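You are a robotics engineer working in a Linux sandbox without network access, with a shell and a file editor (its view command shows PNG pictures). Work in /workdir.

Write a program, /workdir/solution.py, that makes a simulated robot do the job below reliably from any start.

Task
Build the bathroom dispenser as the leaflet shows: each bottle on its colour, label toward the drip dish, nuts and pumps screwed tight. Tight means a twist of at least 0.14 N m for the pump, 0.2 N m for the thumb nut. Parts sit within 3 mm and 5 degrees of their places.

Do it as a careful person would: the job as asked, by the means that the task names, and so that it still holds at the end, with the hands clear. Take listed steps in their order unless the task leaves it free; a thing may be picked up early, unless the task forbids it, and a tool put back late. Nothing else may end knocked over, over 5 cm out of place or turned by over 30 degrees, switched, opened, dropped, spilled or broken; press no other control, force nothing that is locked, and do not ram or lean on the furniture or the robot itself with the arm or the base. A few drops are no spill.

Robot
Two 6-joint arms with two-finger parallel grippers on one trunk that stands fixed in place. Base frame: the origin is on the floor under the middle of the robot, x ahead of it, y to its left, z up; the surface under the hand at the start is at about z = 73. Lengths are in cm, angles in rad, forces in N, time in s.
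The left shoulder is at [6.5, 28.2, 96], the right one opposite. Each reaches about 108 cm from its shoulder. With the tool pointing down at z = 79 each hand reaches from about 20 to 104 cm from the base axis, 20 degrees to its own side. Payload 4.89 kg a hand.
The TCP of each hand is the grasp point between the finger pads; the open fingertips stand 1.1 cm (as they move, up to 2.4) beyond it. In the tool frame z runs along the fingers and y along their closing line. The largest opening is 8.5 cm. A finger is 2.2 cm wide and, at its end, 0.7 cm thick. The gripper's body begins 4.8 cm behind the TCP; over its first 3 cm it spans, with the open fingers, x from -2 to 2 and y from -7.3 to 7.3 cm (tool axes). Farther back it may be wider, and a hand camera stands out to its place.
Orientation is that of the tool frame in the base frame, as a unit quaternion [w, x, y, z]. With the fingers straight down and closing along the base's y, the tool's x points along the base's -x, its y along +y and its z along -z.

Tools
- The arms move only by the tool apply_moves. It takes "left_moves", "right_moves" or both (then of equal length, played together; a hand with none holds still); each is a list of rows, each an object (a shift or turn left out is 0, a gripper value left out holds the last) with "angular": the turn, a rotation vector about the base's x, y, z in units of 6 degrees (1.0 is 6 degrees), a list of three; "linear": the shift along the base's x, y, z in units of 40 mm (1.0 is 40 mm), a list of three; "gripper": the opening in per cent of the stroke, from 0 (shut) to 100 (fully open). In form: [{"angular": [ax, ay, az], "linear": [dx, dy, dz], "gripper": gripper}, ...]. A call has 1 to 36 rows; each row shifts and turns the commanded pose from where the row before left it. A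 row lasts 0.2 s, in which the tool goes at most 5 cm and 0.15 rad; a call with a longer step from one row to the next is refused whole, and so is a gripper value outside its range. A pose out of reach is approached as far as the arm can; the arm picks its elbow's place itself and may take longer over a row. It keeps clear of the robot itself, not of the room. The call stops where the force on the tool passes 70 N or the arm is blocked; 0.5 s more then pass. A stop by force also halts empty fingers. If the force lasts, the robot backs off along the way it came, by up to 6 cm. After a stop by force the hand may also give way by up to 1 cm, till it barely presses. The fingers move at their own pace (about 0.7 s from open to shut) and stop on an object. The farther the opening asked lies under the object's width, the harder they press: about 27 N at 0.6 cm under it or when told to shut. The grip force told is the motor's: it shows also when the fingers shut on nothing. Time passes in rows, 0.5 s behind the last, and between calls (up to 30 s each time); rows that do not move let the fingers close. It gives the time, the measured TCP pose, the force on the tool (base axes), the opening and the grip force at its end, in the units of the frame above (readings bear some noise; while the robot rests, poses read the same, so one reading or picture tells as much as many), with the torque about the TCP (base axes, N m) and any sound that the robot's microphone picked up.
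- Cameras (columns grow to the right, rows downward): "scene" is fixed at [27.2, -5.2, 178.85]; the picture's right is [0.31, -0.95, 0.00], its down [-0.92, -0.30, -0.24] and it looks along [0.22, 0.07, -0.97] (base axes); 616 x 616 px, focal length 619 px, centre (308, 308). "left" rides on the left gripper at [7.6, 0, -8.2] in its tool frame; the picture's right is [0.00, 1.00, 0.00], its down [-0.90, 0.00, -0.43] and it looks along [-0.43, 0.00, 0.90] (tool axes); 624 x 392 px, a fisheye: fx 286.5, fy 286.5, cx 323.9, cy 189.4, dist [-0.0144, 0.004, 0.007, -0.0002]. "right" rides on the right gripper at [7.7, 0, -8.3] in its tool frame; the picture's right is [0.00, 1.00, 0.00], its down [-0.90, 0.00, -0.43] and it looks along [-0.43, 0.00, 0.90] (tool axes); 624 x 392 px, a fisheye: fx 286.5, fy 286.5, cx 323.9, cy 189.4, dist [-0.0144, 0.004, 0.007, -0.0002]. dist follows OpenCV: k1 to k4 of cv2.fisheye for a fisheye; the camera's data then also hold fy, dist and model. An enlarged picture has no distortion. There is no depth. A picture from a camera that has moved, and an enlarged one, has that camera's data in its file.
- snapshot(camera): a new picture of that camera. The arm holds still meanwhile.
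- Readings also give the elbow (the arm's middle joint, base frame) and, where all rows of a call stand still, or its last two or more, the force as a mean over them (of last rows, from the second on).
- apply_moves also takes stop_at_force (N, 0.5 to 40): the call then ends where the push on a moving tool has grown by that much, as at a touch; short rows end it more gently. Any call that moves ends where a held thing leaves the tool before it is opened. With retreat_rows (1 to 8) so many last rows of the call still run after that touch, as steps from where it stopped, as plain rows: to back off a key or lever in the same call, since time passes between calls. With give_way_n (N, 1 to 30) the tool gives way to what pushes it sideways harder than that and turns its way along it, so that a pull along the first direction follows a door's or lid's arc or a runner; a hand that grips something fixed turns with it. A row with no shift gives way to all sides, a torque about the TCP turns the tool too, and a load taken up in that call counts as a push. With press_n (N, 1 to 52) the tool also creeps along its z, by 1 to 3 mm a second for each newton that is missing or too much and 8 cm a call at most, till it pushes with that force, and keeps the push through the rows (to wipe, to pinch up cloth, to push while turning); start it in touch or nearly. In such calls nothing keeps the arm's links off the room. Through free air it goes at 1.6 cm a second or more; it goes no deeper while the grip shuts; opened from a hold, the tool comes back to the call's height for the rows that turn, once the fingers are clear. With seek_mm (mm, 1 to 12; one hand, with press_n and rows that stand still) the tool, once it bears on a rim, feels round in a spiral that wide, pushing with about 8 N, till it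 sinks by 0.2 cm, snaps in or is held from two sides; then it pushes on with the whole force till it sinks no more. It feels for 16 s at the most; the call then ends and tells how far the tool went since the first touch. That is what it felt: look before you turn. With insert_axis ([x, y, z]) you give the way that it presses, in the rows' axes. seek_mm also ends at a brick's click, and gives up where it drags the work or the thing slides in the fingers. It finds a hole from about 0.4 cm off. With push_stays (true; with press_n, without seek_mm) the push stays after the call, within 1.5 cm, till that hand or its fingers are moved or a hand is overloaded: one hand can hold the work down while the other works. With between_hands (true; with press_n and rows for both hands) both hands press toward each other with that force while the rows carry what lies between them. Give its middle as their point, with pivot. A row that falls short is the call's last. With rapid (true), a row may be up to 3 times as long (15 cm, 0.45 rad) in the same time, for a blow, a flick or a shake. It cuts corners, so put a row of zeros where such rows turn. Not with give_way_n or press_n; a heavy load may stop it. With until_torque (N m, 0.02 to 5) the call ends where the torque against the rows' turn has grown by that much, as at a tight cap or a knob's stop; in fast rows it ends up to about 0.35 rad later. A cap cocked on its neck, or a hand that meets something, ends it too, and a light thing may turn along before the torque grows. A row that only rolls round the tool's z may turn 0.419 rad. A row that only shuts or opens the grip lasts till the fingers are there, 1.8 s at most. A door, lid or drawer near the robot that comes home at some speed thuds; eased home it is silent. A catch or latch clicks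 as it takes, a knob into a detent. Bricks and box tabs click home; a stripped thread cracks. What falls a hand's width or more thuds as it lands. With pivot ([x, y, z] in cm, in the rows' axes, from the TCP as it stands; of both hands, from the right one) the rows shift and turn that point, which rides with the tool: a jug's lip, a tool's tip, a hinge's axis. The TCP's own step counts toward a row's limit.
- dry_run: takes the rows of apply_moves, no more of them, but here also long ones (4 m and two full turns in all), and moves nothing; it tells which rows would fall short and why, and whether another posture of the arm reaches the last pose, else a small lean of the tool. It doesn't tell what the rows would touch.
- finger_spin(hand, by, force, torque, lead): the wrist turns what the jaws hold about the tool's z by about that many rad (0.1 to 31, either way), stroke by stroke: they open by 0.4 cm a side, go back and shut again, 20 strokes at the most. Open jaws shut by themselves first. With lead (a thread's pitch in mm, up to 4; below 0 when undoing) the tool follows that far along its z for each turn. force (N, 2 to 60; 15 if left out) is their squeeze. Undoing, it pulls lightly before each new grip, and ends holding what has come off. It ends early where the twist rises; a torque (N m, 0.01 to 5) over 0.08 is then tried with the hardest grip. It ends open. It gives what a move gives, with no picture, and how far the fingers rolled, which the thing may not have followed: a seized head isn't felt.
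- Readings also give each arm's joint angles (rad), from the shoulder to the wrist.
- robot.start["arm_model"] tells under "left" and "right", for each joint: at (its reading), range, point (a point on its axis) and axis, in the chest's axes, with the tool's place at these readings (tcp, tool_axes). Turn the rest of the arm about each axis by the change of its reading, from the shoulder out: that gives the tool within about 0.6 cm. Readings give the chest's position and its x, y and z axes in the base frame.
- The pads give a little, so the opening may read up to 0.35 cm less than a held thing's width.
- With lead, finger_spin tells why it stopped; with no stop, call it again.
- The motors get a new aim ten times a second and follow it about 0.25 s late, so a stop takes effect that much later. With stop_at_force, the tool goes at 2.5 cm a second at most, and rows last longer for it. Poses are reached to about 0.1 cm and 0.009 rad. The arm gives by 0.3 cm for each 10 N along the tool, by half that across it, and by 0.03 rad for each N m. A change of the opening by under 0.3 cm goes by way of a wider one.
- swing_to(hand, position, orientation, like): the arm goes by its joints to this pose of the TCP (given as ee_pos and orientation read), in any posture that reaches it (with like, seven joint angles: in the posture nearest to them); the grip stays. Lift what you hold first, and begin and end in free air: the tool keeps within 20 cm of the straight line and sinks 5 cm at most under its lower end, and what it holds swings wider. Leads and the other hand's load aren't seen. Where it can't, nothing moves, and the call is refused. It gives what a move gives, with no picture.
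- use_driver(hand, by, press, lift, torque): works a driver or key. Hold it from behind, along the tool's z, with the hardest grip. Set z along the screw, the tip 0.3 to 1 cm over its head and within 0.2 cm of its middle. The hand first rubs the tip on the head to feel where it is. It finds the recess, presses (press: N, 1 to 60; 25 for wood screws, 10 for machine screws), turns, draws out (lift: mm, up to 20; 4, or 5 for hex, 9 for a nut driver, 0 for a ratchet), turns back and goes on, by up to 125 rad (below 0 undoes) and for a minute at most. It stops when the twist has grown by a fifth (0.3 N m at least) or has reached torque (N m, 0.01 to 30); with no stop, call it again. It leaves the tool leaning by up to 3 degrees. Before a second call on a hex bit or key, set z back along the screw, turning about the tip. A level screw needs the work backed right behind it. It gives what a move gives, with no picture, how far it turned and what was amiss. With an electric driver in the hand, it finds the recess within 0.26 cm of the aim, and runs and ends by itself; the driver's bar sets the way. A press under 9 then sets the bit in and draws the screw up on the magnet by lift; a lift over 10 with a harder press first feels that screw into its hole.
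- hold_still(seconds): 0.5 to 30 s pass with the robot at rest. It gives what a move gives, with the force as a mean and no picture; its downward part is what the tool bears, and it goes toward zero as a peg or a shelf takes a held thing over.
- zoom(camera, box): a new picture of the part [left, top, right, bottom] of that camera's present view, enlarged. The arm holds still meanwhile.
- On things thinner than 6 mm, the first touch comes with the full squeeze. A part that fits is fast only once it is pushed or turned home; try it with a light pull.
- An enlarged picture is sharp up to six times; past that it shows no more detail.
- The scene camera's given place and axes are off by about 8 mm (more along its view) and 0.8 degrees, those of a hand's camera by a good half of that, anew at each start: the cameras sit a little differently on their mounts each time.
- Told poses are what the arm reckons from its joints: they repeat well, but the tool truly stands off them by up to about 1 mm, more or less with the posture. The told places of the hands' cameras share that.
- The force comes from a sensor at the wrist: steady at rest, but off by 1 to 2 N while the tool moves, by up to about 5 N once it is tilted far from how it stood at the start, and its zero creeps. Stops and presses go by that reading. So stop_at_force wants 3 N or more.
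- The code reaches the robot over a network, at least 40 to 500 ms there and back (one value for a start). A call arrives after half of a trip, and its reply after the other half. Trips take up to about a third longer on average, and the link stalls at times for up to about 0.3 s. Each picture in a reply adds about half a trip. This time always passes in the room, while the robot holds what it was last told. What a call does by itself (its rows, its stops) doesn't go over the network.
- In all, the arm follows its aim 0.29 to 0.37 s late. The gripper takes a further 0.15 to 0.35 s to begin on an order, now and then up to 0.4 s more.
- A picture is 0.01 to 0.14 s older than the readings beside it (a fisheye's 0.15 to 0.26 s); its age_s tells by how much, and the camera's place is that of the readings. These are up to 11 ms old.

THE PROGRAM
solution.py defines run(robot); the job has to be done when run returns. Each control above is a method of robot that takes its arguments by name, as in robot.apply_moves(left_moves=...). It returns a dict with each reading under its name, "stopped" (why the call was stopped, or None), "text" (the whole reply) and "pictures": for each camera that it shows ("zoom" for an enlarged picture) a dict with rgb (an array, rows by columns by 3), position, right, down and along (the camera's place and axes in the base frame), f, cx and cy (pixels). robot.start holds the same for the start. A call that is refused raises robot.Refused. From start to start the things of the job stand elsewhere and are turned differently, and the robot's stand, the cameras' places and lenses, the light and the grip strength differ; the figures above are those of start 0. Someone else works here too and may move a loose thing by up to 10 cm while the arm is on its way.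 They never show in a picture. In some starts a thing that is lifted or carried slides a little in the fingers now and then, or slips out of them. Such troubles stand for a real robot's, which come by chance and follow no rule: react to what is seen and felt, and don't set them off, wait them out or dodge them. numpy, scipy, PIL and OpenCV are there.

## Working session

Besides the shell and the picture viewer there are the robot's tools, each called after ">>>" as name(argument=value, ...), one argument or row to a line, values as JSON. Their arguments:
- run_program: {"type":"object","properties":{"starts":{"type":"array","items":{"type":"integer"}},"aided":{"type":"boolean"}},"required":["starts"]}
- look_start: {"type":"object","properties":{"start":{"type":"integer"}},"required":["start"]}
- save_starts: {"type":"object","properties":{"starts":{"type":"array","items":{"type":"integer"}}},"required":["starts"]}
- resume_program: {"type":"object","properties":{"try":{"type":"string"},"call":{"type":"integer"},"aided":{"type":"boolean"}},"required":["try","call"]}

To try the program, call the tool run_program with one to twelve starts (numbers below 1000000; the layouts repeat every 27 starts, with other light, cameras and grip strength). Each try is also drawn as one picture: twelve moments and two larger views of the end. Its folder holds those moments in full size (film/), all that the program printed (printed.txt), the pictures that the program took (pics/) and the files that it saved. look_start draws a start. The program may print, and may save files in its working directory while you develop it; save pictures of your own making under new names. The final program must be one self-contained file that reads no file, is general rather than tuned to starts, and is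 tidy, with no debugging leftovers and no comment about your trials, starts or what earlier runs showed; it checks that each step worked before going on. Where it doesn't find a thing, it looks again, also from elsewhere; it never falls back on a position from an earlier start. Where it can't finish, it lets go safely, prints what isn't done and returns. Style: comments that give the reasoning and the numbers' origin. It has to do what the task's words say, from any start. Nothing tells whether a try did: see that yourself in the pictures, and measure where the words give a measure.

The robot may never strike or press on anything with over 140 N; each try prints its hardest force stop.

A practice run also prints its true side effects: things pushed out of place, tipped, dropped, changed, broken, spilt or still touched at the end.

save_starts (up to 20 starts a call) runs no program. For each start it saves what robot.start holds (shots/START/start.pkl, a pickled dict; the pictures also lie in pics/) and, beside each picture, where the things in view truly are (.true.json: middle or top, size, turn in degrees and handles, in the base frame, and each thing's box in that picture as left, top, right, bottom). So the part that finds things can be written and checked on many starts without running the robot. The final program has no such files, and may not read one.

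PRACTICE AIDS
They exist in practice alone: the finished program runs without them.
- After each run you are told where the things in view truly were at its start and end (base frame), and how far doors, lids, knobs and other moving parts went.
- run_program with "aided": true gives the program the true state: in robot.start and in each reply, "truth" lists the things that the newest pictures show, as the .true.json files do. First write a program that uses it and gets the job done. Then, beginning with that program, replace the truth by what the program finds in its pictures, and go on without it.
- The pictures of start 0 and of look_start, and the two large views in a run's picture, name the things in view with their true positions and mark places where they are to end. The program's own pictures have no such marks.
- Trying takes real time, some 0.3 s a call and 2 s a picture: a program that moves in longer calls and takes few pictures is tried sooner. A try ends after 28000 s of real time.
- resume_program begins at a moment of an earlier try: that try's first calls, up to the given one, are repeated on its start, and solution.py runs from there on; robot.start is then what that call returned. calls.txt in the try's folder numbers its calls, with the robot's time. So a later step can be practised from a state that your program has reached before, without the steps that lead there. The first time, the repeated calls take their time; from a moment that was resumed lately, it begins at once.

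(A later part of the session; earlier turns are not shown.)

```bash
cd /workdir && cat src/d_arm.py src/g_plan.py
```

```text
# ----------------------------------------------------------------------------
# The arms
# ----------------------------------------------------------------------------
class Trouble(Exception):
    """A step went wrong; the caller looks again and tries anew."""


class Failure(Exception):
    """A step cannot be done."""


class Arm:
    """One arm with its gripper and camera. Poses are in the frame that both arms share."""

    ROLL_LIMIT = 164.0  # the last joint stops at 170 degrees

    def __init__(self, scene, name):
        self.scene, self.name, self.side = scene, name, 1 if name == "left" else -1
        start = scene.readings
        model = start["arm_model"][name]
        point, axis = np.array(model["point"]), np.array(model["axis"])
        self.root = point[0] + start["chest position"]
        self.upper = np.linalg.norm(np.cross(point[3] - point[1], axis[1]))
        self.fore = np.linalg.norm(np.cross(point[4] - point[3], axis[1]))
        self.inward = abs((point[5] - point[0]) @ axis[1])
        self.wrist = abs((point[6] - point[5]) @ axis[5])
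        self.hand = np.linalg.norm(np.cross(model["tcp"] - point[5], axis[5]))
        self.limits = np.array(model["range"])
        # Calibration finds what the told positions lack, how the camera sits on its mount,
        # and the tone in which it shows the table.
        self.offset, self.mount, self.grey = np.zeros(3), np.eye(4), np.zeros(3)
        self.lens = start["pictures"][name]
        self.camera = inverse(self.tool) @ View(self.lens, self).told
        self.load = None  # the part in the fingers
        self.barred = []  # tool poses that the arm turned out not to get to
        self.other = None

    def read(self, key):
        return np.array(self.scene.readings[f"{self.name}_{key}"], float)

    @property
    def tool(self):
        w, *xyz = self.read("orientation")
        return pose(self.read("ee_pos") + self.offset, Rotation.from_quat([*xyz, w]).as_matrix())

    @property
    def opening(self):
        return float(np.clip(self.read("opening"), 0, FULL_OPENING))

    # -- kinematics --
    def plane(self, wrist, z):
        """The arm's forward direction, the normal of its plane, and the second wrist axis."""
        r = wrist - self.root
        lean = np.arcsin(np.minimum(self.inward / np.hypot(r[:, 0], r[:, 1]), 1))
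        psi = np.arctan2(r[:, 1], r[:, 0]) + self.side * lean
        forward = np.c_[np.cos(psi), np.sin(psi), 0 * psi]
        normal = np.cross(EZ, forward)
        return forward, normal, unit(np.cross(z, normal))

    def posture(self, poses):
        """For each pose: whether the arm reaches it in its elbow-up posture, the roll of
        the last joint, and the chain of points from the elbow to the flange."""
        poses = np.reshape(poses, (-1, 4, 4))
        x, z = poses[:, :3, 0], poses[:, :3, 2]
        wrist = poses[:, :3, 3] - self.hand * z
        forward, normal, axis = self.plane(wrist, z)
        end = wrist - self.wrist * axis + self.side * self.inward * normal
        r, h = ((end - self.root) * forward).sum(1), end[:, 2] - self.root[2]
        a, b = self.upper, self.fore
        bend = np.arccos(np.clip((r * r + h * h - a * a - b * b) / (2 * a * b), -1, 1))
        lift = np.arctan2(r, h) - np.arctan2(b * np.sin(bend), a + b * np.cos(bend))
        pitch = lift + bend - np.arctan2(-axis[:, 2], (axis * forward).sum(1))
        roll = np.degrees(np.arctan2((np.cross(x, axis) * z).sum(1), -(x * axis).sum(1)))
        elbow = self.root + a * (np.sin(lift)[:, None] * forward + np.cos(lift)[:, None] * EZ)
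        # Keep away from the stretched elbow, the wrist's singular, sideways pose, and the trunk.
        ok = (bend > 0.3) & (np.abs((z * normal).sum(1)) < 0.9) & (np.hypot(elbow[:, 0], elbow[:, 1]) > 22)
        ok &= np.abs(roll) < self.ROLL_LIMIT
        for angle, (low, high) in zip((lift, bend, pitch), self.limits[[1, 3, 4]]):
            ok &= (angle > low + 0.1) & (angle < high - 0.1)
        for T in self.barred:
            ok &= (np.linalg.norm(wrist - backed(T, self.hand)[:3, 3], axis=1) > 4) | (z @ T[:3, 2] < 0.97)
        return ok, roll, np.stack([elbow, end, wrist - self.wrist * axis, wrist, wrist + 8 * z], 1)

    def reaches(self, poses):
        return self.posture(poses)[0].all()

    def roll_at(self, T):
        return self.posture(T)[1][0]

    def solids(self, tool=None, loaded=True):
        """The arm as it stands, or with the tool at a pose; its joint housings are 12 cm wide."""
        tool = self.tool if tool is None else tool
        chain = self.posture(tool)[2][0]
        links = [rod(p - 5 * unit(q - p), q + 5 * unit(q - p), 6.0) for p, q in zip(chain, chain[1:4])]
        hand = [solid.at(tool) for solid in gripper_solids(self.opening)]
        load = self.load.shape.at(tool @ self.load.in_hand) if loaded and self.load else []
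        return links + [rod(chain[3], chain[4], 5.0)] + hand + load

    def room(self, poses, opening, solids, load=None):
        """The clearance of arm, hand and load points at each pose."""
        poses = np.reshape(poses, (-1, 4, 4))
        chain = self.posture(poses)[2]
        skin, room = gripper_skin(round(opening, 1))
        if load is not None:
            skin, room = np.vstack([skin, load]), np.r_[room, np.zeros(len(load))]
        share = np.linspace(0, 1, 6)[:, None, None, None]
        links = np.concatenate(share * chain[:, 1:] + (1 - share) * chain[:, :-1], axis=1)
        return np.minimum(clearance(carry_all(poses, skin), solids, room), clearance(links, solids, 6.5))

    def stretch(self, A, B, step=4.5):
        """Poses from A to B. The roll goes the way that the last joint can, and a sine
        profile eases both ends, since the arm follows late and would cut corners."""
        rolls = self.posture([A, B])[1]
        swing = angle_between(A[:3, 2], B[:3, 2])
        pivot = unit(np.cross(A[:3, 2], B[:3, 2])) * np.radians(swing)
        n = int(max(gap(A, B)[0] / step, swing / 8, abs(rolls[1] - rolls[0]) / 8)) + 1
        while True:
            s = np.arange(n + 1) / n
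            s = s - 0.5 * np.sin(2 * np.pi * s) / (2 * np.pi) * min(1, 6 / n)
            p = A[:3, 3] + np.outer(s, B[:3, 3] - A[:3, 3])
            z = Rotation.from_rotvec(np.outer(s, pivot)).apply(A[:3, 2].copy())
            roll = np.radians(rolls[0] + s * (rolls[1] - rolls[0]))
            x = Rotation.from_rotvec(roll[:, None] * z).apply(-self.plane(p - self.hand * z, z)[2])
            poses = [pose(pi, frame(zi, xi)) for pi, zi, xi in zip(p, z, x)]
            # A row may go 5 cm and 8.6 degrees.
            if n > 150 or all(np.less(gap(a, b), (4.9, 8.4)).all() for a, b in zip(poses, poses[1:])):
                return poses[1:]
            n += 1

    # -- moves --
    def call(self, control, **arguments):
        try:
            reply = getattr(self.scene.robot, control)(**arguments)
        except self.scene.robot.Refused as refusal:
            raise Trouble(f"{control} was refused: {refusal}")
        if f"{self.name}_ee_pos" in reply:
            self.scene.readings = reply
        return reply

    def play(self, poses, opening=None, rest=0, **options):
        """Go through the poses, one row each, and rest; return why the arm stopped, if it did."""
        rows = [{"linear": ((b[:3, 3] - a[:3, 3]) / 4).tolist(),
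                 "angular": (np.degrees(rotvec(b[:3, :3] @ a[:3, :3].T)) / 6).tolist()}
                for a, b in zip([self.tool, *poses], poses)] + [{} for _ in range(rest)]
        if opening is not None:
            rows[0]["gripper"] = float(np.clip(100 * opening / FULL_OPENING, 0, 100))
        for first in range(0, len(rows), 36):
            stopped = self.call("apply_moves", **{f"{self.name}_moves": rows[first:first + 36]},
                                **options)["stopped"]
            if stopped:
                return stopped
        return None

    def grip(self, opening):
        self.play([], opening, rest=1)

    def straight(self, goal, step, **options):
        start = self.tool
        distance, angle = gap(start, goal)
        n = int(max(distance / step, angle / 8)) + 1
        return self.play([between(start, goal, (k + 1) / n) for k in range(n)], **options)

    def roll(self, degrees, lead=0.0, step=22.0, **options):
        """Turn about the fingers' axis, clockwise as the hand sees it, and follow a thread's lead."""
        start, n = self.tool, int(abs(degrees) / step) + 1
        return self.play([start @ upright(0, 0, lead * angle / 360, angle)
                          for angle in np.linspace(0, degrees, n + 1)[1:]], **options)

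    def detours(self, start, goal):
        """Lists of stops from one pose to another: straight; up, across and down; back along the
        fingers; through the open space before the arm; and, with a load, low or round a bend."""
        def over(T, lift, back=0):
            return shifted(T, (top + lift - T[2, 3]) * EZ - back * unit(T[:3, 3] - self.root) * (1, 1, 0))

        top = max(start[2, 3], goal[2, 3])
        middle = pose((58, 20 * self.side, self.scene.table + 36), DOWN)
        ends = [[over(start, *how), over(goal, *how)] for how in grid((0, 5, 10, 16, 24), (0, 8, 18, -10))]
        ends += [[backed(start, a), backed(goal, b)] for a, b in grid((0, 12), (0, 12))]
        vias = [[], *ends, *[[first, middle, last] for first, last in ends[4:20:4] + ends[20:]]]
        if self.load is None:
            return [[start, *stops, goal] for stops in vias]
        for share, lift in grid((0.4, 0.7), (0, 5, 10)):
            low = shifted(start, share * (goal - start)[:3, 3] * (1, 1, 0) + 1.5 * EZ)
            vias.append([raised(start, 1.5), low, over(low, lift), over(goal, lift)])
        aside = unit(np.cross(EZ, (goal - start)[:3, 3]))
        for share, distance, lift in grid((0.5, 0.8), (-12, -6, 6, 12), (0, 6)):
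            bend = over(shifted(between(start, goal, share), distance * aside), lift)
            vias.append([over(start, lift), bend, over(goal, lift)])
        return sorted(([start, *stops, goal] for stops in vias), key=self.hazard)

    def hazard(self, stops):
        """A way's length, weighted by what a fall of the load would do there: it should be
        carried low, and 12 cm or more from the table's edge."""
        edge, total = np.percentile(self.scene.bare[:, 0], 2), 0.0
        for a, b in zip(stops, stops[1:]):
            x, _, z = np.linspace(*[carry(T @ self.load.in_hand, self.load.shape.middle) for T in (a, b)], 10).T
            weight = 0.5 + (z - self.scene.table) / 10 + np.clip(edge + 12 - x, 0, None) / 2
            total += weight.mean() * (gap(a, b)[0] + 2)
        return total

    def route(self, start, goal, opening, narrow=False):
        """A clear way to the goal, as one pose for each row, or None."""
        solids = self.scene.ground() + self.scene.things() + self.other.solids()
        load = None if self.load is None else carry(self.load.in_hand, self.load.shape.skin(0.8))
        ends = self.room([start, goal], opening, solids, load)
        if ends[1] < (-0.3 if narrow else 0) or not self.reaches(goal):
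            return None
        options = []
        for stops in self.detours(start, goal):
            legs = [self.stretch(a, b) for a, b in zip(stops, stops[1:]) if max(gap(a, b)) > 0.01]
            poses = [T for leg in legs for T in leg + leg[-1:]][:-1] or [goal]
            fine = np.array([between(a, b, s) for a, b in zip([start, *poses], poses) for s in (0.5, 1)])
            # The arm may stand a little outside its usual range, but not leave it on the way.
            if not self.reaches(fine[min(self.posture(fine)[0].argmax(), 8):]):
                continue
            # A way should have 2 cm of room, except near an end that has less itself.
            near = [end - 0.1 + 0.25 * np.linalg.norm(fine[:, :3, 3] - T[:3, 3], axis=1)
                    for end, T in zip(ends, (start, goal))]
            room = self.room(fine, opening, solids, load)
            tight = room[room < np.minimum(2.0, np.minimum(*near))]
            if not len(tight):
                return poses
            options.append((tight.min() - 0.002 * len(poses), poses))
        room, poses = max(options, key=lambda option: option[0], default=(-np.inf, None))
        if not narrow or room < min(0.4, ends.min() - 0.3):
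            return None
        # A narrow way is taken at a third of the speed, at which the arm keeps to it.
        return [between(a, b, s) for a, b in zip([start, *poses], poses) for s in (1 / 3, 2 / 3, 1)]

    def travel(self, goal, opening=None, exact=True):
        """Go to the goal through free air. A goal that the arm does not get to is not chosen again."""
        widest = self.opening if opening is None else max(opening, self.opening)
        poses = self.route(self.tool, goal, widest) or self.route(self.tool, goal, opening or widest, narrow=True)
        stopped = poses and self.play(poses, opening, rest=2)
        if stopped:
            raise Trouble(f"the {self.name} arm was {stopped.split(';')[0]}")
        if not np.less(gap(self.tool, goal), (1.0, 3.0)).all():
            self.barred.append(goal)
            if exact or not poses:
                raise Trouble(f"the {self.name} arm {'fell short' if poses else 'has no clear way'}")

    def parking_place(self):
        """Beside the base and out of the other arm's way, with a side view of the space above it."""
        if self.scene.base is None:
            return pose(self.root + (32, 8 * self.side, 16), DOWN)
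        return self.viewpoint(self.scene.base[:3, 3] + (ROW_X, 0, 15), 50, -70 * self.side, 30)

    def park(self):
        place = self.parking_place()
        if max(gap(self.tool, place)) > 3:
            self.barred = [T for T in self.barred if gap(T, place)[0] > 8]
            self.travel(place, FULL_OPENING if self.load is None else None)

    # -- the camera --
    def viewpoint(self, target, distance, azimuth, elevation, facing=None):
        """The tool pose from which the camera looks at the target in this direction,
        with the hand turned to face that way or another."""
        right = turn(EZ, azimuth if facing is None else facing) @ EY
        R = frame(turn(EZ, azimuth) @ turn(EY, elevation) @ EX, right)
        return pose(target - distance * R[:, 2], R) @ inverse(self.camera)

    def shoot(self, target=None, radius=0.0):
        """An enlarged picture of the ball round the target, or of the view's whole middle."""
        lens = self.lens
        size = np.array(lens["rgb"].shape[1::-1])
        middle, half = np.array([lens["cx"], lens["cy"]]), 160.0
        if target is not None:
            x = carry(inverse(self.tool @ self.camera @ self.mount), target)
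            # In the fisheye the distance from the centre is the angle; 52 px is sixfold.
            middle = middle + lens["f"] * np.radians(angle_between(x, EZ)) * unit(x[:2])
            half = np.clip(lens["f"] * np.arctan2(radius, np.linalg.norm(x)), 52, 180)
        middle = np.clip(middle, half, size - half)
        box_ = np.rint(np.r_[middle - half, middle + half]).astype(int).tolist()
        picture = self.call("zoom", camera=self.name, box=box_)["pictures"]["zoom"]
        view = View(picture, self)
        view.tool = self.tool
        view.hand = [solid.at(self.tool) for solid in gripper_solids(self.opening)[:-2]]
        view.hand += self.other.solids(loaded=False)
        return view


# ----------------------------------------------------------------------------
# Choosing a grasp that works both where a part is and where it is to go
# ----------------------------------------------------------------------------
Plan = collections.namedtuple("Plan", "cost arm grasp opening goal")
Goal = collections.namedtuple("Goal", "T cost slant", defaults=(0.0, 76.0))  # slant: the most for the hand

HOVER = 7.0  # the hand comes in and leaves along its fingers, over this distance
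RELEASE = 0.9  # the fingers open by this much to let go
LEAST = 0.08  # clearance below which a pose is rejected; calibrated poses are good to about this


def lift_off(shape, T, solids):
    """How far a part must rise from T to have 1.5 cm of room, or None."""
    rises = np.arange(2.0, 20.0, 1.0)
    room = clearance(carry(T, shape.skin(0.8))[None] + rises[:, None, None] * EZ, solids)
    tight = np.flatnonzero(room < 1.5)
    first = tight[-1] + 1 if len(tight) else 0
    return rises[first] if first < len(rises) else None


def hands_apart(held, taken, opening):
    """Whether a second hand can come to its grasp beside the first, and the first can then leave."""
    for still, mover, width in ((held, taken, opening), (held, taken, taken.width), (taken, held, held.width + RELEASE)):
        skin, room = gripper_skin(round(width, 1))
        points = carry_all(np.array([backed(mover.T, d) for d in (0, 1.2, 2.5, 4.5, HOVER)]), skin)
        if clearance(points, [solid.at(still.T) for solid in gripper_solids(still.width)], room).min() < 0.15:
            return False
    return True


class Planner:
    """Searches the grasps of one part, the cheapest first. `ignore` are parts that count as gone."""

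    def __init__(self, scene, part, T=None, ignore=()):
        self.scene, self.part = scene, part
        self.T = part.T if T is None else T
        self.ground, self.things = scene.ground(), scene.things(part, *ignore)
        self.picks, self.places = {}, {}
        self.grasps = part.kind.grasps
        self.tools, self.costs = np.array([g.T for g in self.grasps]), np.array([g.cost for g in self.grasps])
        for miss in scene.misses:  # another grasp is preferred to one within 1 cm and 12 degrees of a miss
            off = inverse(miss) @ self.T @ self.tools
            self.costs += (np.linalg.norm(off[:, :3, 3], axis=1) < 1) & (np.abs(off[:, (1, 2), (1, 2)]).min(1) > 0.978)

    def effort(self, arm, poses, most=76.0):
        """A slanted or rolled hand is slower and has less reach left; infinite if out of reach."""
        ok, roll, _ = arm.posture(poses)
        ok &= arm.posture(poses + 5 * (pose(EZ) - np.eye(4)))[0]
        slant = np.degrees(np.arccos(np.clip(-poses[:, 2, 2], -1, 1)))
        across = np.maximum(-arm.side * (poses[:, 1, 3] - self.scene.base[1, 3]), 0)
        cost = (slant / 60) ** 2 + (roll / 160) ** 2 * 0.6 + across / 25 + 4 * np.abs(poses[:, 2, 1])
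        return np.where(ok & (slant < most), cost, np.inf)

    def passage(self, arm, T, grasp, opening, rise):
        """The least room beside other things, for a hand that passes to or from the part at T
        with open fingers and lifts or lowers it with shut ones; None if there is none."""
        tool = T @ grasp.T
        own = self.part.shape.at(T)
        parked = arm.other.solids(arm.other.parking_place())
        shut = [raised(tool, z) for z in (0, 1.5, rise / 2, rise)]
        free = [backed(tool, d) for d in (0, 1.0, 2.2, 4.0, HOVER)]
        if not arm.reaches(shut + free):
            return None
        # A part that is already held may use up what the models have to spare.
        room, least = 9, LEAST if self.part.in_hand is None else -0.25
        for poses, width, mine in ((shut, grasp.width, []), (free, opening, own)):
            room = min(room, arm.room(poses, width, self.things + parked).min())
            if room < least or arm.room(poses, width, self.ground + mine).min() < least:
                return None
        return room

    def pick(self, arm, index):
        """The opening and the penalty for taking the part with a grasp, or None."""
        if (arm, index) not in self.picks:
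            grasp, found = self.grasps[index], None
            for play, penalty in ((1.8, 0.0), (0.9, 0.6), (0.45, 2.0)):
                room = self.passage(arm, self.T, grasp, grasp.width + play, self.rise)
                if room is not None:
                    option = (penalty + 3 * max(0.7 - room, 0), grasp.width + play)
                    found = min(found or option, option)
                    if room > 0.7:
                        break
            self.picks[arm, index] = found
        return self.picks[arm, index]

    def place(self, arm, grasp, T):
        key = (arm, grasp.width, *np.round(T @ grasp.T, 2).ravel(), *np.round(T[:3, 0] * (self.part.shape is PUMP), 1))
        if key not in self.places:
            rise = self.rise_at(*np.round(T[:3].ravel(), 2))
            room = rise and self.passage(arm, T, grasp, grasp.width + RELEASE, rise)
            self.places[key] = room and 2 * max(0.4 - room, 0)
        return self.places[key]

    @functools.cache
    def rise_at(self, *numbers):
        return lift_off(self.part.shape, np.vstack([np.reshape(numbers, (3, 4)), [0, 0, 0, 1]]), self.things + self.ground)

    @property
    def rise(self):
        return self.rise_at(*np.round(self.T[:3].ravel(), 2))

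    def best(self, goals, patience=400):
        """The cheapest plan by which one hand takes the part to one of the goals, or None."""
        if self.rise is None:
            return None
        options = []
        for arm in self.scene.arms:
            start = self.costs + self.effort(arm, self.T @ self.tools)
            usable = np.flatnonzero(start < 5.5)
            for k, goal in enumerate(goals):
                cost = start[usable] + goal.cost + self.effort(arm, goal.T @ self.tools[usable], goal.slant)
                options += [(c, arm.side, i, k) for c, i in zip(cost, usable) if c < 99]
        best = None
        for cost, side, i, k in sorted(options):
            if (best and cost >= best.cost) or len(self.picks) + len(self.places) > patience * (1 if best else 4):
                break
            arm = self.scene.arms[side < 0]
            pick = self.pick(arm, i)
            if pick is None or (best and cost + pick[0] >= best.cost):
                continue
            place = self.place(arm, self.grasps[i], goals[k].T)
            if place is not None and (not best or cost + pick[0] + place < best.cost):
                best = Plan(cost + pick[0] + place, arm, self.grasps[i], pick[1], goals[k].T)
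        return best

    def relay(self, goals):
        """A plan to pick the part so that the other hand can take it on to a goal, or None."""
        if self.rise is None:
            return None
        options = [(cost, arm.side, i) for arm in self.scene.arms
                   for i, cost in enumerate(self.costs + self.effort(arm, self.T @ self.tools)) if cost < 99]
        plans = []
        for cost, side, i in sorted(options):
            arm, grasp = self.scene.arms[side < 0], self.grasps[i]
            # Grasps that differ little succeed or fail together.
            alike = [plan for plan in plans if plan.arm is arm and np.less(gap(plan.grasp.T, grasp.T), (1.5, 18)).all()]
            pick = None if any(plan.cost <= cost for plan in alike) else self.pick(arm, i)
            if pick and all(cost + pick[0] < plan.cost for plan in alike):
                plans = [plan for plan in plans if all(plan is not other for other in alike)]
                plans.append(Plan(cost + pick[0], arm, grasp, pick[1], None))
            if len(plans) == 14:
                break
        return next((plan for plan in sorted(plans, key=lambda plan: plan.cost)
                     if self.carry_on(plan.arm, plan.grasp, goals) is not None
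                     or self.take_over(plan.arm, plan.grasp, goals)), None)

    def take_over(self, giver, held, goals):
        """The plan for the other hand to take the part from this grasp on to a goal, and the
        part's pose meanwhile; or None."""
        taker = giver.other
        # At 130 degrees to each other the hands have room, and both can still point downward.
        apart = np.degrees(np.arccos(np.clip(self.tools[:, :3, 2] @ held.T[:3, 2], -1, 1)))
        own = self.costs + np.where(apart > 55, ((apart - 130) / 60) ** 2, np.inf)
        costs = np.array([own + goal.cost + self.effort(taker, goal.T @ self.tools, goal.slant) for goal in goals])
        meetings = 0
        for i in np.argsort(costs.min(0))[:500]:
            grasp = self.grasps[i]
            opening = grasp.width + 1.8
            if costs[:, i].min() > 99 or meetings == 6:
                break
            if hands_apart(held, grasp, opening):
                goal = next((goals[k].T for k in np.argsort(costs[:, i])[:6]
                             if costs[k, i] < 99 and self.place(taker, grasp, goals[k].T) is not None), None)
                T = None if goal is None else self.meeting(giver, held, grasp, opening)
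                meetings += goal is not None
                if T is not None:
                    return Plan(costs[:, i].min(), taker, grasp, opening, goal), T
        return None

    def meeting(self, giver, held, taken, opening):
        """A pose of the part in the air at which both arms hold it with ease, or None."""
        random, n = np.random.default_rng(0), 4000
        R = Rotation.random(n, random_state=random).as_matrix()
        places = self.scene.base[:3, 3] + random.uniform((-12, -15, 26), (4, 15, 34), (n, 3))
        poses, cost = poses_from(places - R @ held.T[:3, 3], R), 0
        hands = ((giver, held, held.width), (giver.other, taken, opening))
        for arm, grasp, _ in hands:
            tools = poses @ grasp.T
            ok, roll, _ = arm.posture(tools)
            ok &= arm.posture(tools @ pose(-(HOVER + 2) * EZ))[0]
            # Each hand should come from above and from its own side.
            cost = cost + np.where(ok, (roll / 160) ** 2 + (1 + tools[:, 2, 2]) ** 2 + arm.side * tools[:, 1, 2], np.inf)
        for k in np.argsort(cost)[:25]:
            T = poses[k]
            if cost[k] < 99 and all(
                    arm.room([T @ grasp.T, backed(T @ grasp.T, HOVER)], width,
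                             self.things + self.ground + arm.other.solids(T @ other.T)[:4]).min() > 2.5
                    for (arm, grasp, width), (_, other, _) in zip(hands, hands[::-1])):
                return T
        return None

    def carry_on(self, arm, grasp, goals):
        """The best goal for a part that is already in the hand, or None."""
        poses = np.array([goal.T @ grasp.T for goal in goals])
        costs = self.effort(arm, poses, goals[0].slant + 5) + [goal.cost for goal in goals]
        for k in np.argsort(costs)[:60]:
            if costs[k] < 99 and self.place(arm, grasp, goals[k].T) is not None:
                return goals[k].T
        return None


def resting_places(scene, part, avoid=None, near=None):
    """Goals on bare table with room all round, in front and near the part (or a place) if possible."""
    things, near = scene.things(part), part.middle if near is None else near
    rests = [rest for rest, _ in part.kind.rests]
    rests = rests if part.shape is PUMP else rests[1:2] if part.shape in (BAR, SLEEVE) else rests[:1]
    bare = scipy.spatial.cKDTree(scene.bare[:, :2])
    around = grid((-2.5, 2.5), (-2.5, 2.5))
    options = []
    for yaw in range(0, 360, 30):
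        R = upright(0, 0, 0, yaw)
        outline_ = carry(R @ rests[0], part.shape.skin(2.5))[None] + scene.bare[:, None]
        room = clearance(outline_, things, far=7.0)
        on_table = (bare.query(outline_[:, ::3, None, :2] + around)[0] < 1.5).all((1, 2))
        cost = ((7.0 - room) / 3 + np.linalg.norm(scene.bare - near, axis=1) / 40
                + np.maximum(scene.bare[:, 0] - 62, 0) / 15)
        if avoid is not None:
            cost += np.maximum(18 - np.linalg.norm(scene.bare - avoid, axis=1), 0)
        chosen = []
        for i in np.argsort(cost):
            if on_table[i] and room[i] > 2.0 and all(np.linalg.norm(scene.bare[i] - p) > 7 for p in chosen):
                chosen.append(scene.bare[i])
                options += [Goal(shifted(R @ rest, scene.bare[i]), cost[i] + 0.3 * (k > 1) * k)
                            for k, rest in enumerate(rests)]
                if len(chosen) == 4:
                    break
    return options


def neighbours(scene, part, within):
    """The loose parts within a distance of a part, the nearest first."""
    points = carry(part.T, part.shape.skin(0.8))[None]
    distances = {other: clearance(points, other.solids, far=within)[0] for other in scene.loose() if other is not part}
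    return sorted((other for other in distances if distances[other] < within), key=distances.get)


def covers(scene, part):
    """The loose parts that lie over a part."""
    above = carry(part.T, part.shape.skin(0.8))[None] + np.arange(0.5, 12, 0.5)[:, None, None] * EZ
    return [other for other in neighbours(scene, part, 12.0) if clearance(above, other.solids).min() < -0.1]
```

```bash
cd /workdir && cat src/h_steps.py
```

```text
# ----------------------------------------------------------------------------
# Handling one part
# ----------------------------------------------------------------------------
ROUND = range(0, 360, 15)  # the yaws that are tried for a round part
TOUCH = 7.0  # N; the wrist sensor is off by up to 5 N in a slanted hand
FIRM = 15.0  # N; enough to bend the arm by the 2 mm that a lead-in can make up for
CREEP, CRAWL = 0.45, 0.18  # cm per row: just under the guarded speed limit, and where a touch is due


def holds(arm, width):
    # The pads give by up to 0.35 cm.
    return -0.45 < arm.opening - width < 0.3 and arm.read("grip_force") > 5


def has_lost(scene, arm):
    """Whether the load has left the fingers. If so, it will be sought below where that happened."""
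    part = arm.load
    if part is None or holds(arm, part.width):
        return False
    T = arm.tool @ part.in_hand
    part.T, part.in_hand, arm.load = raised(T, scene.table - T[2, 3]), None, None
    scene.forget(part)
    return True


def check_hold(scene, arm):
    name = arm.load.kind.name
    if has_lost(scene, arm):
        raise Trouble(f"the {name} has left the fingers")


def seize(part, plan):
    """From the hovering place go in and shut the fingers; back out again if they miss."""
    arm, grasp = plan.arm, plan.grasp
    tool = part.T @ grasp.T
    if not arm.straight(tool, CREEP, stop_at_force=TOUCH) or gap(arm.tool, tool)[0] < 0.25:
        arm.grip(0)
    if not holds(arm, grasp.width):
        arm.grip(plan.opening)
        arm.straight(backed(arm.tool, HOVER), 1.5)
        return False
    part.in_hand, part.width, arm.load = inverse(arm.tool) @ part.T, grasp.width, part
    # The fingers centre what lies between their tips.
    part.in_hand[1, 3] -= carry(part.in_hand @ grasp.T, fingertip(grasp.width) * EZ)[1]
    return True


def pick(scene, part, plan):
    arm, planned = plan.arm, part.T
    arm.other.park()
    arm.travel(backed(part.T @ plan.grasp.T, HOVER), plan.opening)
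    # Things may have been moved while the arm was on its way.
    view = arm.shoot(part.middle, part.shape.radius + 3)
    if scene.check([view]) or gap(part.T, planned)[0] > 0.4:
        raise Trouble("things have moved")
    if not seize(part, plan):
        scene.misses.append(part.T @ plan.grasp.T)
        scene.forget(part)
        raise Trouble(f"the fingers missed the {part.kind.name}")
    for other in neighbours(scene, part, 0.5):  # what it touches may shift
        other.sure = False
    rise = lift_off(part.shape, part.T, scene.things(part) + scene.ground()) or 12.0
    stopped = arm.straight(raised(arm.tool, 1.5), CREEP, stop_at_force=25)
    stopped = stopped or arm.straight(raised(arm.tool, rise - 1.5), 1.5)
    check_hold(scene, arm)
    if stopped:
        release(scene, arm)
        scene.forget(part)
        raise Trouble(f"the {part.kind.name} is caught on something")


def measure_hold(scene, arm):
    """Find how the part sits in the fingers."""
    part, tool = arm.load, arm.tool
    views, others = scene.watch(arm, part, tool @ part.in_hand), scene.things()
    # Between flat pads a part mostly slides, or swings about the closing line.
    shape, spread = joined((part.shape, part.in_hand)), (1.0, 3, 1.0, 0.3, 0.1, 0.3)
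    moved, share = fit_near(shape, tool, views, spread, [(0, 4, 0, 0.4, 0.1, 0.5), (0, 20, 0, 1.2, 0, 1.5)],
                            others, tool[:3, :3])
    # A long part may be held far from the place meant, and its sides look the same all along.
    ends = np.percentile(shape.skin(1.0)[:, 0], (0, 100))
    if share < 0.65:
        for slide in np.arange(-ends[1], -ends[0], 1.5):
            far = fit(shape, tool @ pose(slide * EX), views, spread, (0, 4, 0, 0.8, 0, 0.4), others, tool[:3, :3])
            if far[1] > share + 0.04 and merit(shape, far[0], views, others) > merit(shape, moved, views, others):
                moved, share = far
    if share < 0.35:
        raise Trouble(f"the {part.kind.name} does not show in the fingers")
    part.in_hand = inverse(tool) @ moved @ part.in_hand


def lower(arm, seat, touches):
    """Lower the tool onto `seat`, slowly at the heights over it where a touch may come.
    Return how far above the seat it ended."""
    height, poses, unloaded = arm.tool[2, 3] - seat[2, 3], [], arm.read("contact_force")[2]
    while height > -0.3:
        height -= CRAWL if any(-0.35 < height - z < 0.6 for z in (0, *touches)) else CREEP
        poses.append(raised(seat, height))
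    # Going 0.3 cm too far gives up to 10 N. Under 2.5 N the part sits higher in the fingers than it seemed.
    if not arm.play(poses, stop_at_force=TOUCH) and arm.read("contact_force")[2] - unloaded < 2.5:
        arm.straight(raised(arm.tool, -1.2), CRAWL, stop_at_force=TOUCH)
    return arm.tool[2, 3] - seat[2, 3]


def release(scene, arm, play=RELEASE):
    part = arm.load
    part.T, part.in_hand, arm.load = arm.tool @ part.in_hand, None, None
    arm.grip(part.width + play)
    arm.straight(backed(arm.tool, HOVER), 1.5, rest=2)


def hand_over(scene, giver, goals):
    """Let the other hand take the load with a grasp that suits a goal; return that hand's plan."""
    part, taker = giver.load, giver.other
    for measured in (False, True):
        found = Planner(scene, part).take_over(giver, part.hold, goals)
        if found is None:
            raise Trouble(f"the {part.kind.name} sits too badly in the fingers")
        plan, T = found
        giver.travel(T @ part.hold.T)
        check_hold(scene, giver)
        if not measured:
            measure_hold(scene, giver)
    T = giver.tool @ part.in_hand
    taker.travel(backed(T @ plan.grasp.T, HOVER), plan.opening)
    check_hold(scene, giver)
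    # The taker's own picture takes out the error between the arms.
    view = taker.shoot(carry(T, part.shape.middle), part.shape.radius + 3)
    part.T = fit_near(part.shape, T, [view], (1, 1, 1, 0.1, 0.1, 0.1), [(0, 0, 0, 0.3, 0.3, 0.3)], ())[0]
    width = part.width
    if not seize(part, plan):
        raise Trouble(f"the {taker.name} hand missed the {part.kind.name}")
    giver.load = None
    giver.grip(width + RELEASE)
    giver.straight(backed(giver.tool, HOVER), 1.0)
    check_hold(scene, taker)
    giver.park()
    return plan


def bring(scene, arm, goals, goal=None):
    """Carry the load to above one of the goals and line it up, in the other hand if need be.
    Return the hand, the goal, and the tool's pose there."""
    part, measured = arm.load, False
    arm.other.park()
    for _ in range(6):
        planner = Planner(scene, part)
        if goal is None or planner.place(arm, part.hold, goal) is None:
            goal = planner.carry_on(arm, part.hold, goals)
        if goal is None:
            plan = hand_over(scene, arm, goals)
            arm, goal, measured = plan.arm, plan.goal, False
            continue
        arm.travel(raised(goal @ part.hold.T, lift_off(part.shape, goal, planner.things + planner.ground)))
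        check_hold(scene, arm)
        if measured:
            return arm, goal, goal @ part.hold.T
        measure_hold(scene, arm)
        measured = True
    raise Trouble(f"the {part.kind.name} sits badly in either hand")


def set_down(scene, arm, goals=None, goal=None):
    """Put the load on the table and see how it has come to rest."""
    part = arm.load
    arm, _, seat = bring(scene, arm, goals or resting_places(scene, part), goal)
    lower(arm, seat, ())
    release(scene, arm)
    part.sure = False  # it may roll, as a pump does till its spout touches
    scene.inspect(part)


def let_go(scene, arm):
    """Lower the load over free table till something touches, however it sits in the fingers."""
    part = arm.load
    for goal in sorted(resting_places(scene, part), key=lambda goal: goal.cost):
        T = pose(carry(goal.T, part.shape.middle) + 22 * EZ, turn(EZ, yaw_of(goal.T)) @ DOWN)
        if arm.route(arm.tool, T, arm.opening):
            arm.travel(T)
            arm.straight(raised(T, scene.table + fingertip(part.width) + 0.3 - T[2, 3]), CREEP, stop_at_force=TOUCH)
            release(scene, arm)
            scene.forget(part)
            return
    raise Trouble(f"there is no place to put the {part.kind.name} down")


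def lay_down(scene, arm):
    """Empty a hand: properly if that works, else at least gently."""
    for way in (set_down, let_go):
        if not has_lost(scene, arm) and arm.load is not None:
            try:
                way(scene, arm)
            except Trouble:
                if way is let_go:
                    raise


def move_to(scene, part, places):
    """Take a part to one of these places on the table; False if no grasp does that."""
    scene.inspect(part)
    planner = Planner(scene, part)
    plan = places and (planner.best(places, patience=1500) or planner.relay(places))
    if plan:
        pick(scene, part, plan)
        set_down(scene, plan.arm, places, plan.goal)
    return bool(plan)


def stop_over(scene, part, goals):
    """Lay a part where one hand can take it on to a goal; False if that cannot be done."""
    places = sorted(resting_places(scene, part, near=scene.base[:3, 3]), key=lambda place: place.cost)
    useful = (place for place in places[:60] if Planner(scene, part, place.T).best(goals, patience=30))
    return move_to(scene, part, list(itertools.islice(useful, 24)))


def make_room(scene, part, goals):
    """Move away one of the parts that keep the hands from this one; False if there is none."""
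    def is_free(gone):
        planner = Planner(scene, part, ignore=gone)
        return planner.best(goals) or planner.relay(goals)

    near = covers(scene, part) or neighbours(scene, part, 12.0)
    if not covers(scene, part):
        near = [other for other in near if is_free([other])] + (near if is_free(near) else [])
    return any(move_to(scene, other, resting_places(scene, other, avoid=part.middle)) for other in near)


def plan_for(scene, part, goals):
    """The best plan for one hand alone. A bar or a sleeve is the same either way up."""
    plans = [(Planner(scene, part).best(goals), part.T)]
    if part.shape in (BAR, SLEEVE) and tilt_of(part.T) > 45:
        T = part.T @ part.shape.turned(turn(EY, 180))
        plans.append((Planner(scene, part, T).best(goals), T))
    plan, part.T = min(plans, key=lambda pair: (pair[0].cost if pair[0] else np.inf, tilt_of(pair[1])))
    return plan


def fetch(scene, kind, pocket, goals):
    """Get a part into a hand from which it can reach one of the goals; return the plan.
    It may have to be laid down on the way, or other parts moved aside first."""
    for _ in range(5):
        parts = scene.find(kind, pocket)
        for part in parts:
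            scene.inspect(part)
        free = [part for part in parts if not covers(scene, part)]
        for planning in (plan_for, lambda scene, part, goals: Planner(scene, part).relay(goals)):
            plans = [(plan, part) for part in free if (plan := planning(scene, part, goals))]
            if plans:
                plan, part = min(plans, key=lambda pair: pair[0].cost)
                pick(scene, part, plan)
                return plan
        if not (any(stop_over(scene, part, goals) for part in free)
                or any(make_room(scene, part, goals) for part in parts)):
            for part in parts:
                scene.doubt(part)
            raise Trouble(f"there is no way to take hold of the {kind.name}")
    raise Failure(f"the {kind.name} stays out of the hands' reach")


def feel_home(arm, seat, touches):
    """Feel round and push, if the load bears on a rim near its seat or rubs on its way there; return
    how far above the seat it ends. The bar may find its holes one after the other."""
    before, left = max(2.9, min(touches)), arm.tool[2, 3] - seat[2, 3]
    # Heights are known to about 0.15 cm, and the lowest thing to stop on is 0.35 cm high.
    while 0.3 <= left < before - 0.2:
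        arm.play([], rest=2, press_n=FIRM, seek_mm=3.5, insert_axis=[0, 0, -1])
        before, left = left, arm.tool[2, 3] - seat[2, 3]
    return left


def insert(scene, arm, goals, goal, touches, caught):
    """Lower the load into its place and return the hand that did. If it stops short, measure
    anew and try again a little to the side."""
    part = arm.load
    for aside in 0.12 * np.array([0 * EX, 0 * EX, EX, -EX, EY, -EY]):
        arm, goal, seat = bring(scene, arm, goals, goal)
        above = arm.tool
        lower(arm, shifted(seat, aside), touches)
        left = feel_home(arm, seat, touches)
        check_hold(scene, arm)
        if left < 0.3 and (caught is None or caught(arm)):
            return arm
        print(f"The {part.kind.name} did not go home ({left:.1f} cm short); lifting it to try again.")
        arm.straight(raised(arm.tool, above[2, 3] - arm.tool[2, 3]), 1.0)
    raise Trouble(f"the {part.kind.name} does not go in")


def shows_at(scene, arm, part, T):
    """Look whether a part is at or near a pose on the base, and note where it is."""
    part.views = scene.watch(arm, part, T)
    part.T, share = fit_near(part.shape, T, part.views, (0.3, 0.3, 2, 0.2, 0.2, 0.1),
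                             [(0, 0, 3, 0.25, 0.25, 0), (4, 4, 0, 0.2, 0.2, 1.0)], scene.things(part))
    return share > 0.35


def sits(scene, arm, part, seats):
    """Look whether a part that was just let go sits at one of the seats; if in doubt, look closer."""
    def nearest_seat():
        if part.shape in (BAR, SLEEVE) and tilt_of(part.T) > 90:
            part.T = part.T @ part.shape.turned(turn(EY, 180))
        seat = min((seat.T for seat in seats), key=lambda T: gap(T, part.T)[1])
        return upright(*seat[:3, 3], yaw_of(part.T)) if len(seats) == len(ROUND) else seat

    def is_there():
        seat = nearest_seat()
        off = (part.T - seat)[:3, 3]
        distance, angle = np.hypot(*off[:2]), gap(part.T, seat)[1]
        print(f"The {part.kind.name} sits {10 * distance:.1f} mm and {angle:.1f} degrees off its place.")
        # The task allows 3 mm and 5 degrees; the measure itself is good to about 0.5 mm.
        if distance > 0.26 or abs(off[2]) > 0.3 or angle > 4.0:
            return False
        part.T = upright(*part.T[:2, 3], seat[2, 3], yaw_of(part.T))
        return True

    if shows_at(scene, arm, part, nearest_seat()):
        if part.shape is BOTTLE:
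            T = part.T
            scene.read_label(part)
            part.T = T @ upright(0, 0, 0, 90 * round((yaw_of(part.T) - yaw_of(T)) / 90))
        if is_there():
            return True
    part.sure = part.labelled = False
    scene.inspect(part)
    return is_there()


def persist(step, *arguments, tries=4):
    """Do a step, and again if it runs into trouble."""
    for left in reversed(range(tries)):
        try:
            return step(*arguments)
        except Trouble as trouble:
            if not left:
                raise Failure(trouble)
            print(f"! Trying again, since {trouble}.")


def install(scene, name, seats, touches, pocket=None, caught=None, fasten=None):
    """Fetch a part and put it on one of its seats, till the pictures confirm it.

    `touches` are the heights over the seat at which it enters something. `caught` starts a
    thread while the part is still held, and `fasten` screws it tight.
    """
    def attempt():
        for arm in scene.arms:
            lay_down(scene, arm)
        plan = fetch(scene, KINDS[name], pocket, seats)
        part = plan.arm.load
        arm = insert(scene, plan.arm, seats, plan.goal, touches, caught)
        release(scene, arm)
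        if caught:
            part.T = upright(*seats[0].T[:3, 3])  # its thread holds it there
        elif not sits(scene, arm, part, seats):
            raise Trouble(f"the {name} does not sit right")
        part.placed = True
        if fasten:
            try:
                persist(fasten, scene, arm, part, tries=3)
            except Failure:
                if shows_at(scene, arm, part, part.T):
                    raise
                scene.forget(part)
                raise Trouble(f"the {name} has come off")

    scene.seat = Part(KINDS[name], seats[0].T, [])
    persist(attempt, tries=16)
    for arm in scene.arms:
        arm.barred = []


def seats_at(scene, x, y, z, yaws=(0,), **limits):
    return [Goal(scene.base @ upright(x, y, z, yaw), **limits) for yaw in yaws]
```

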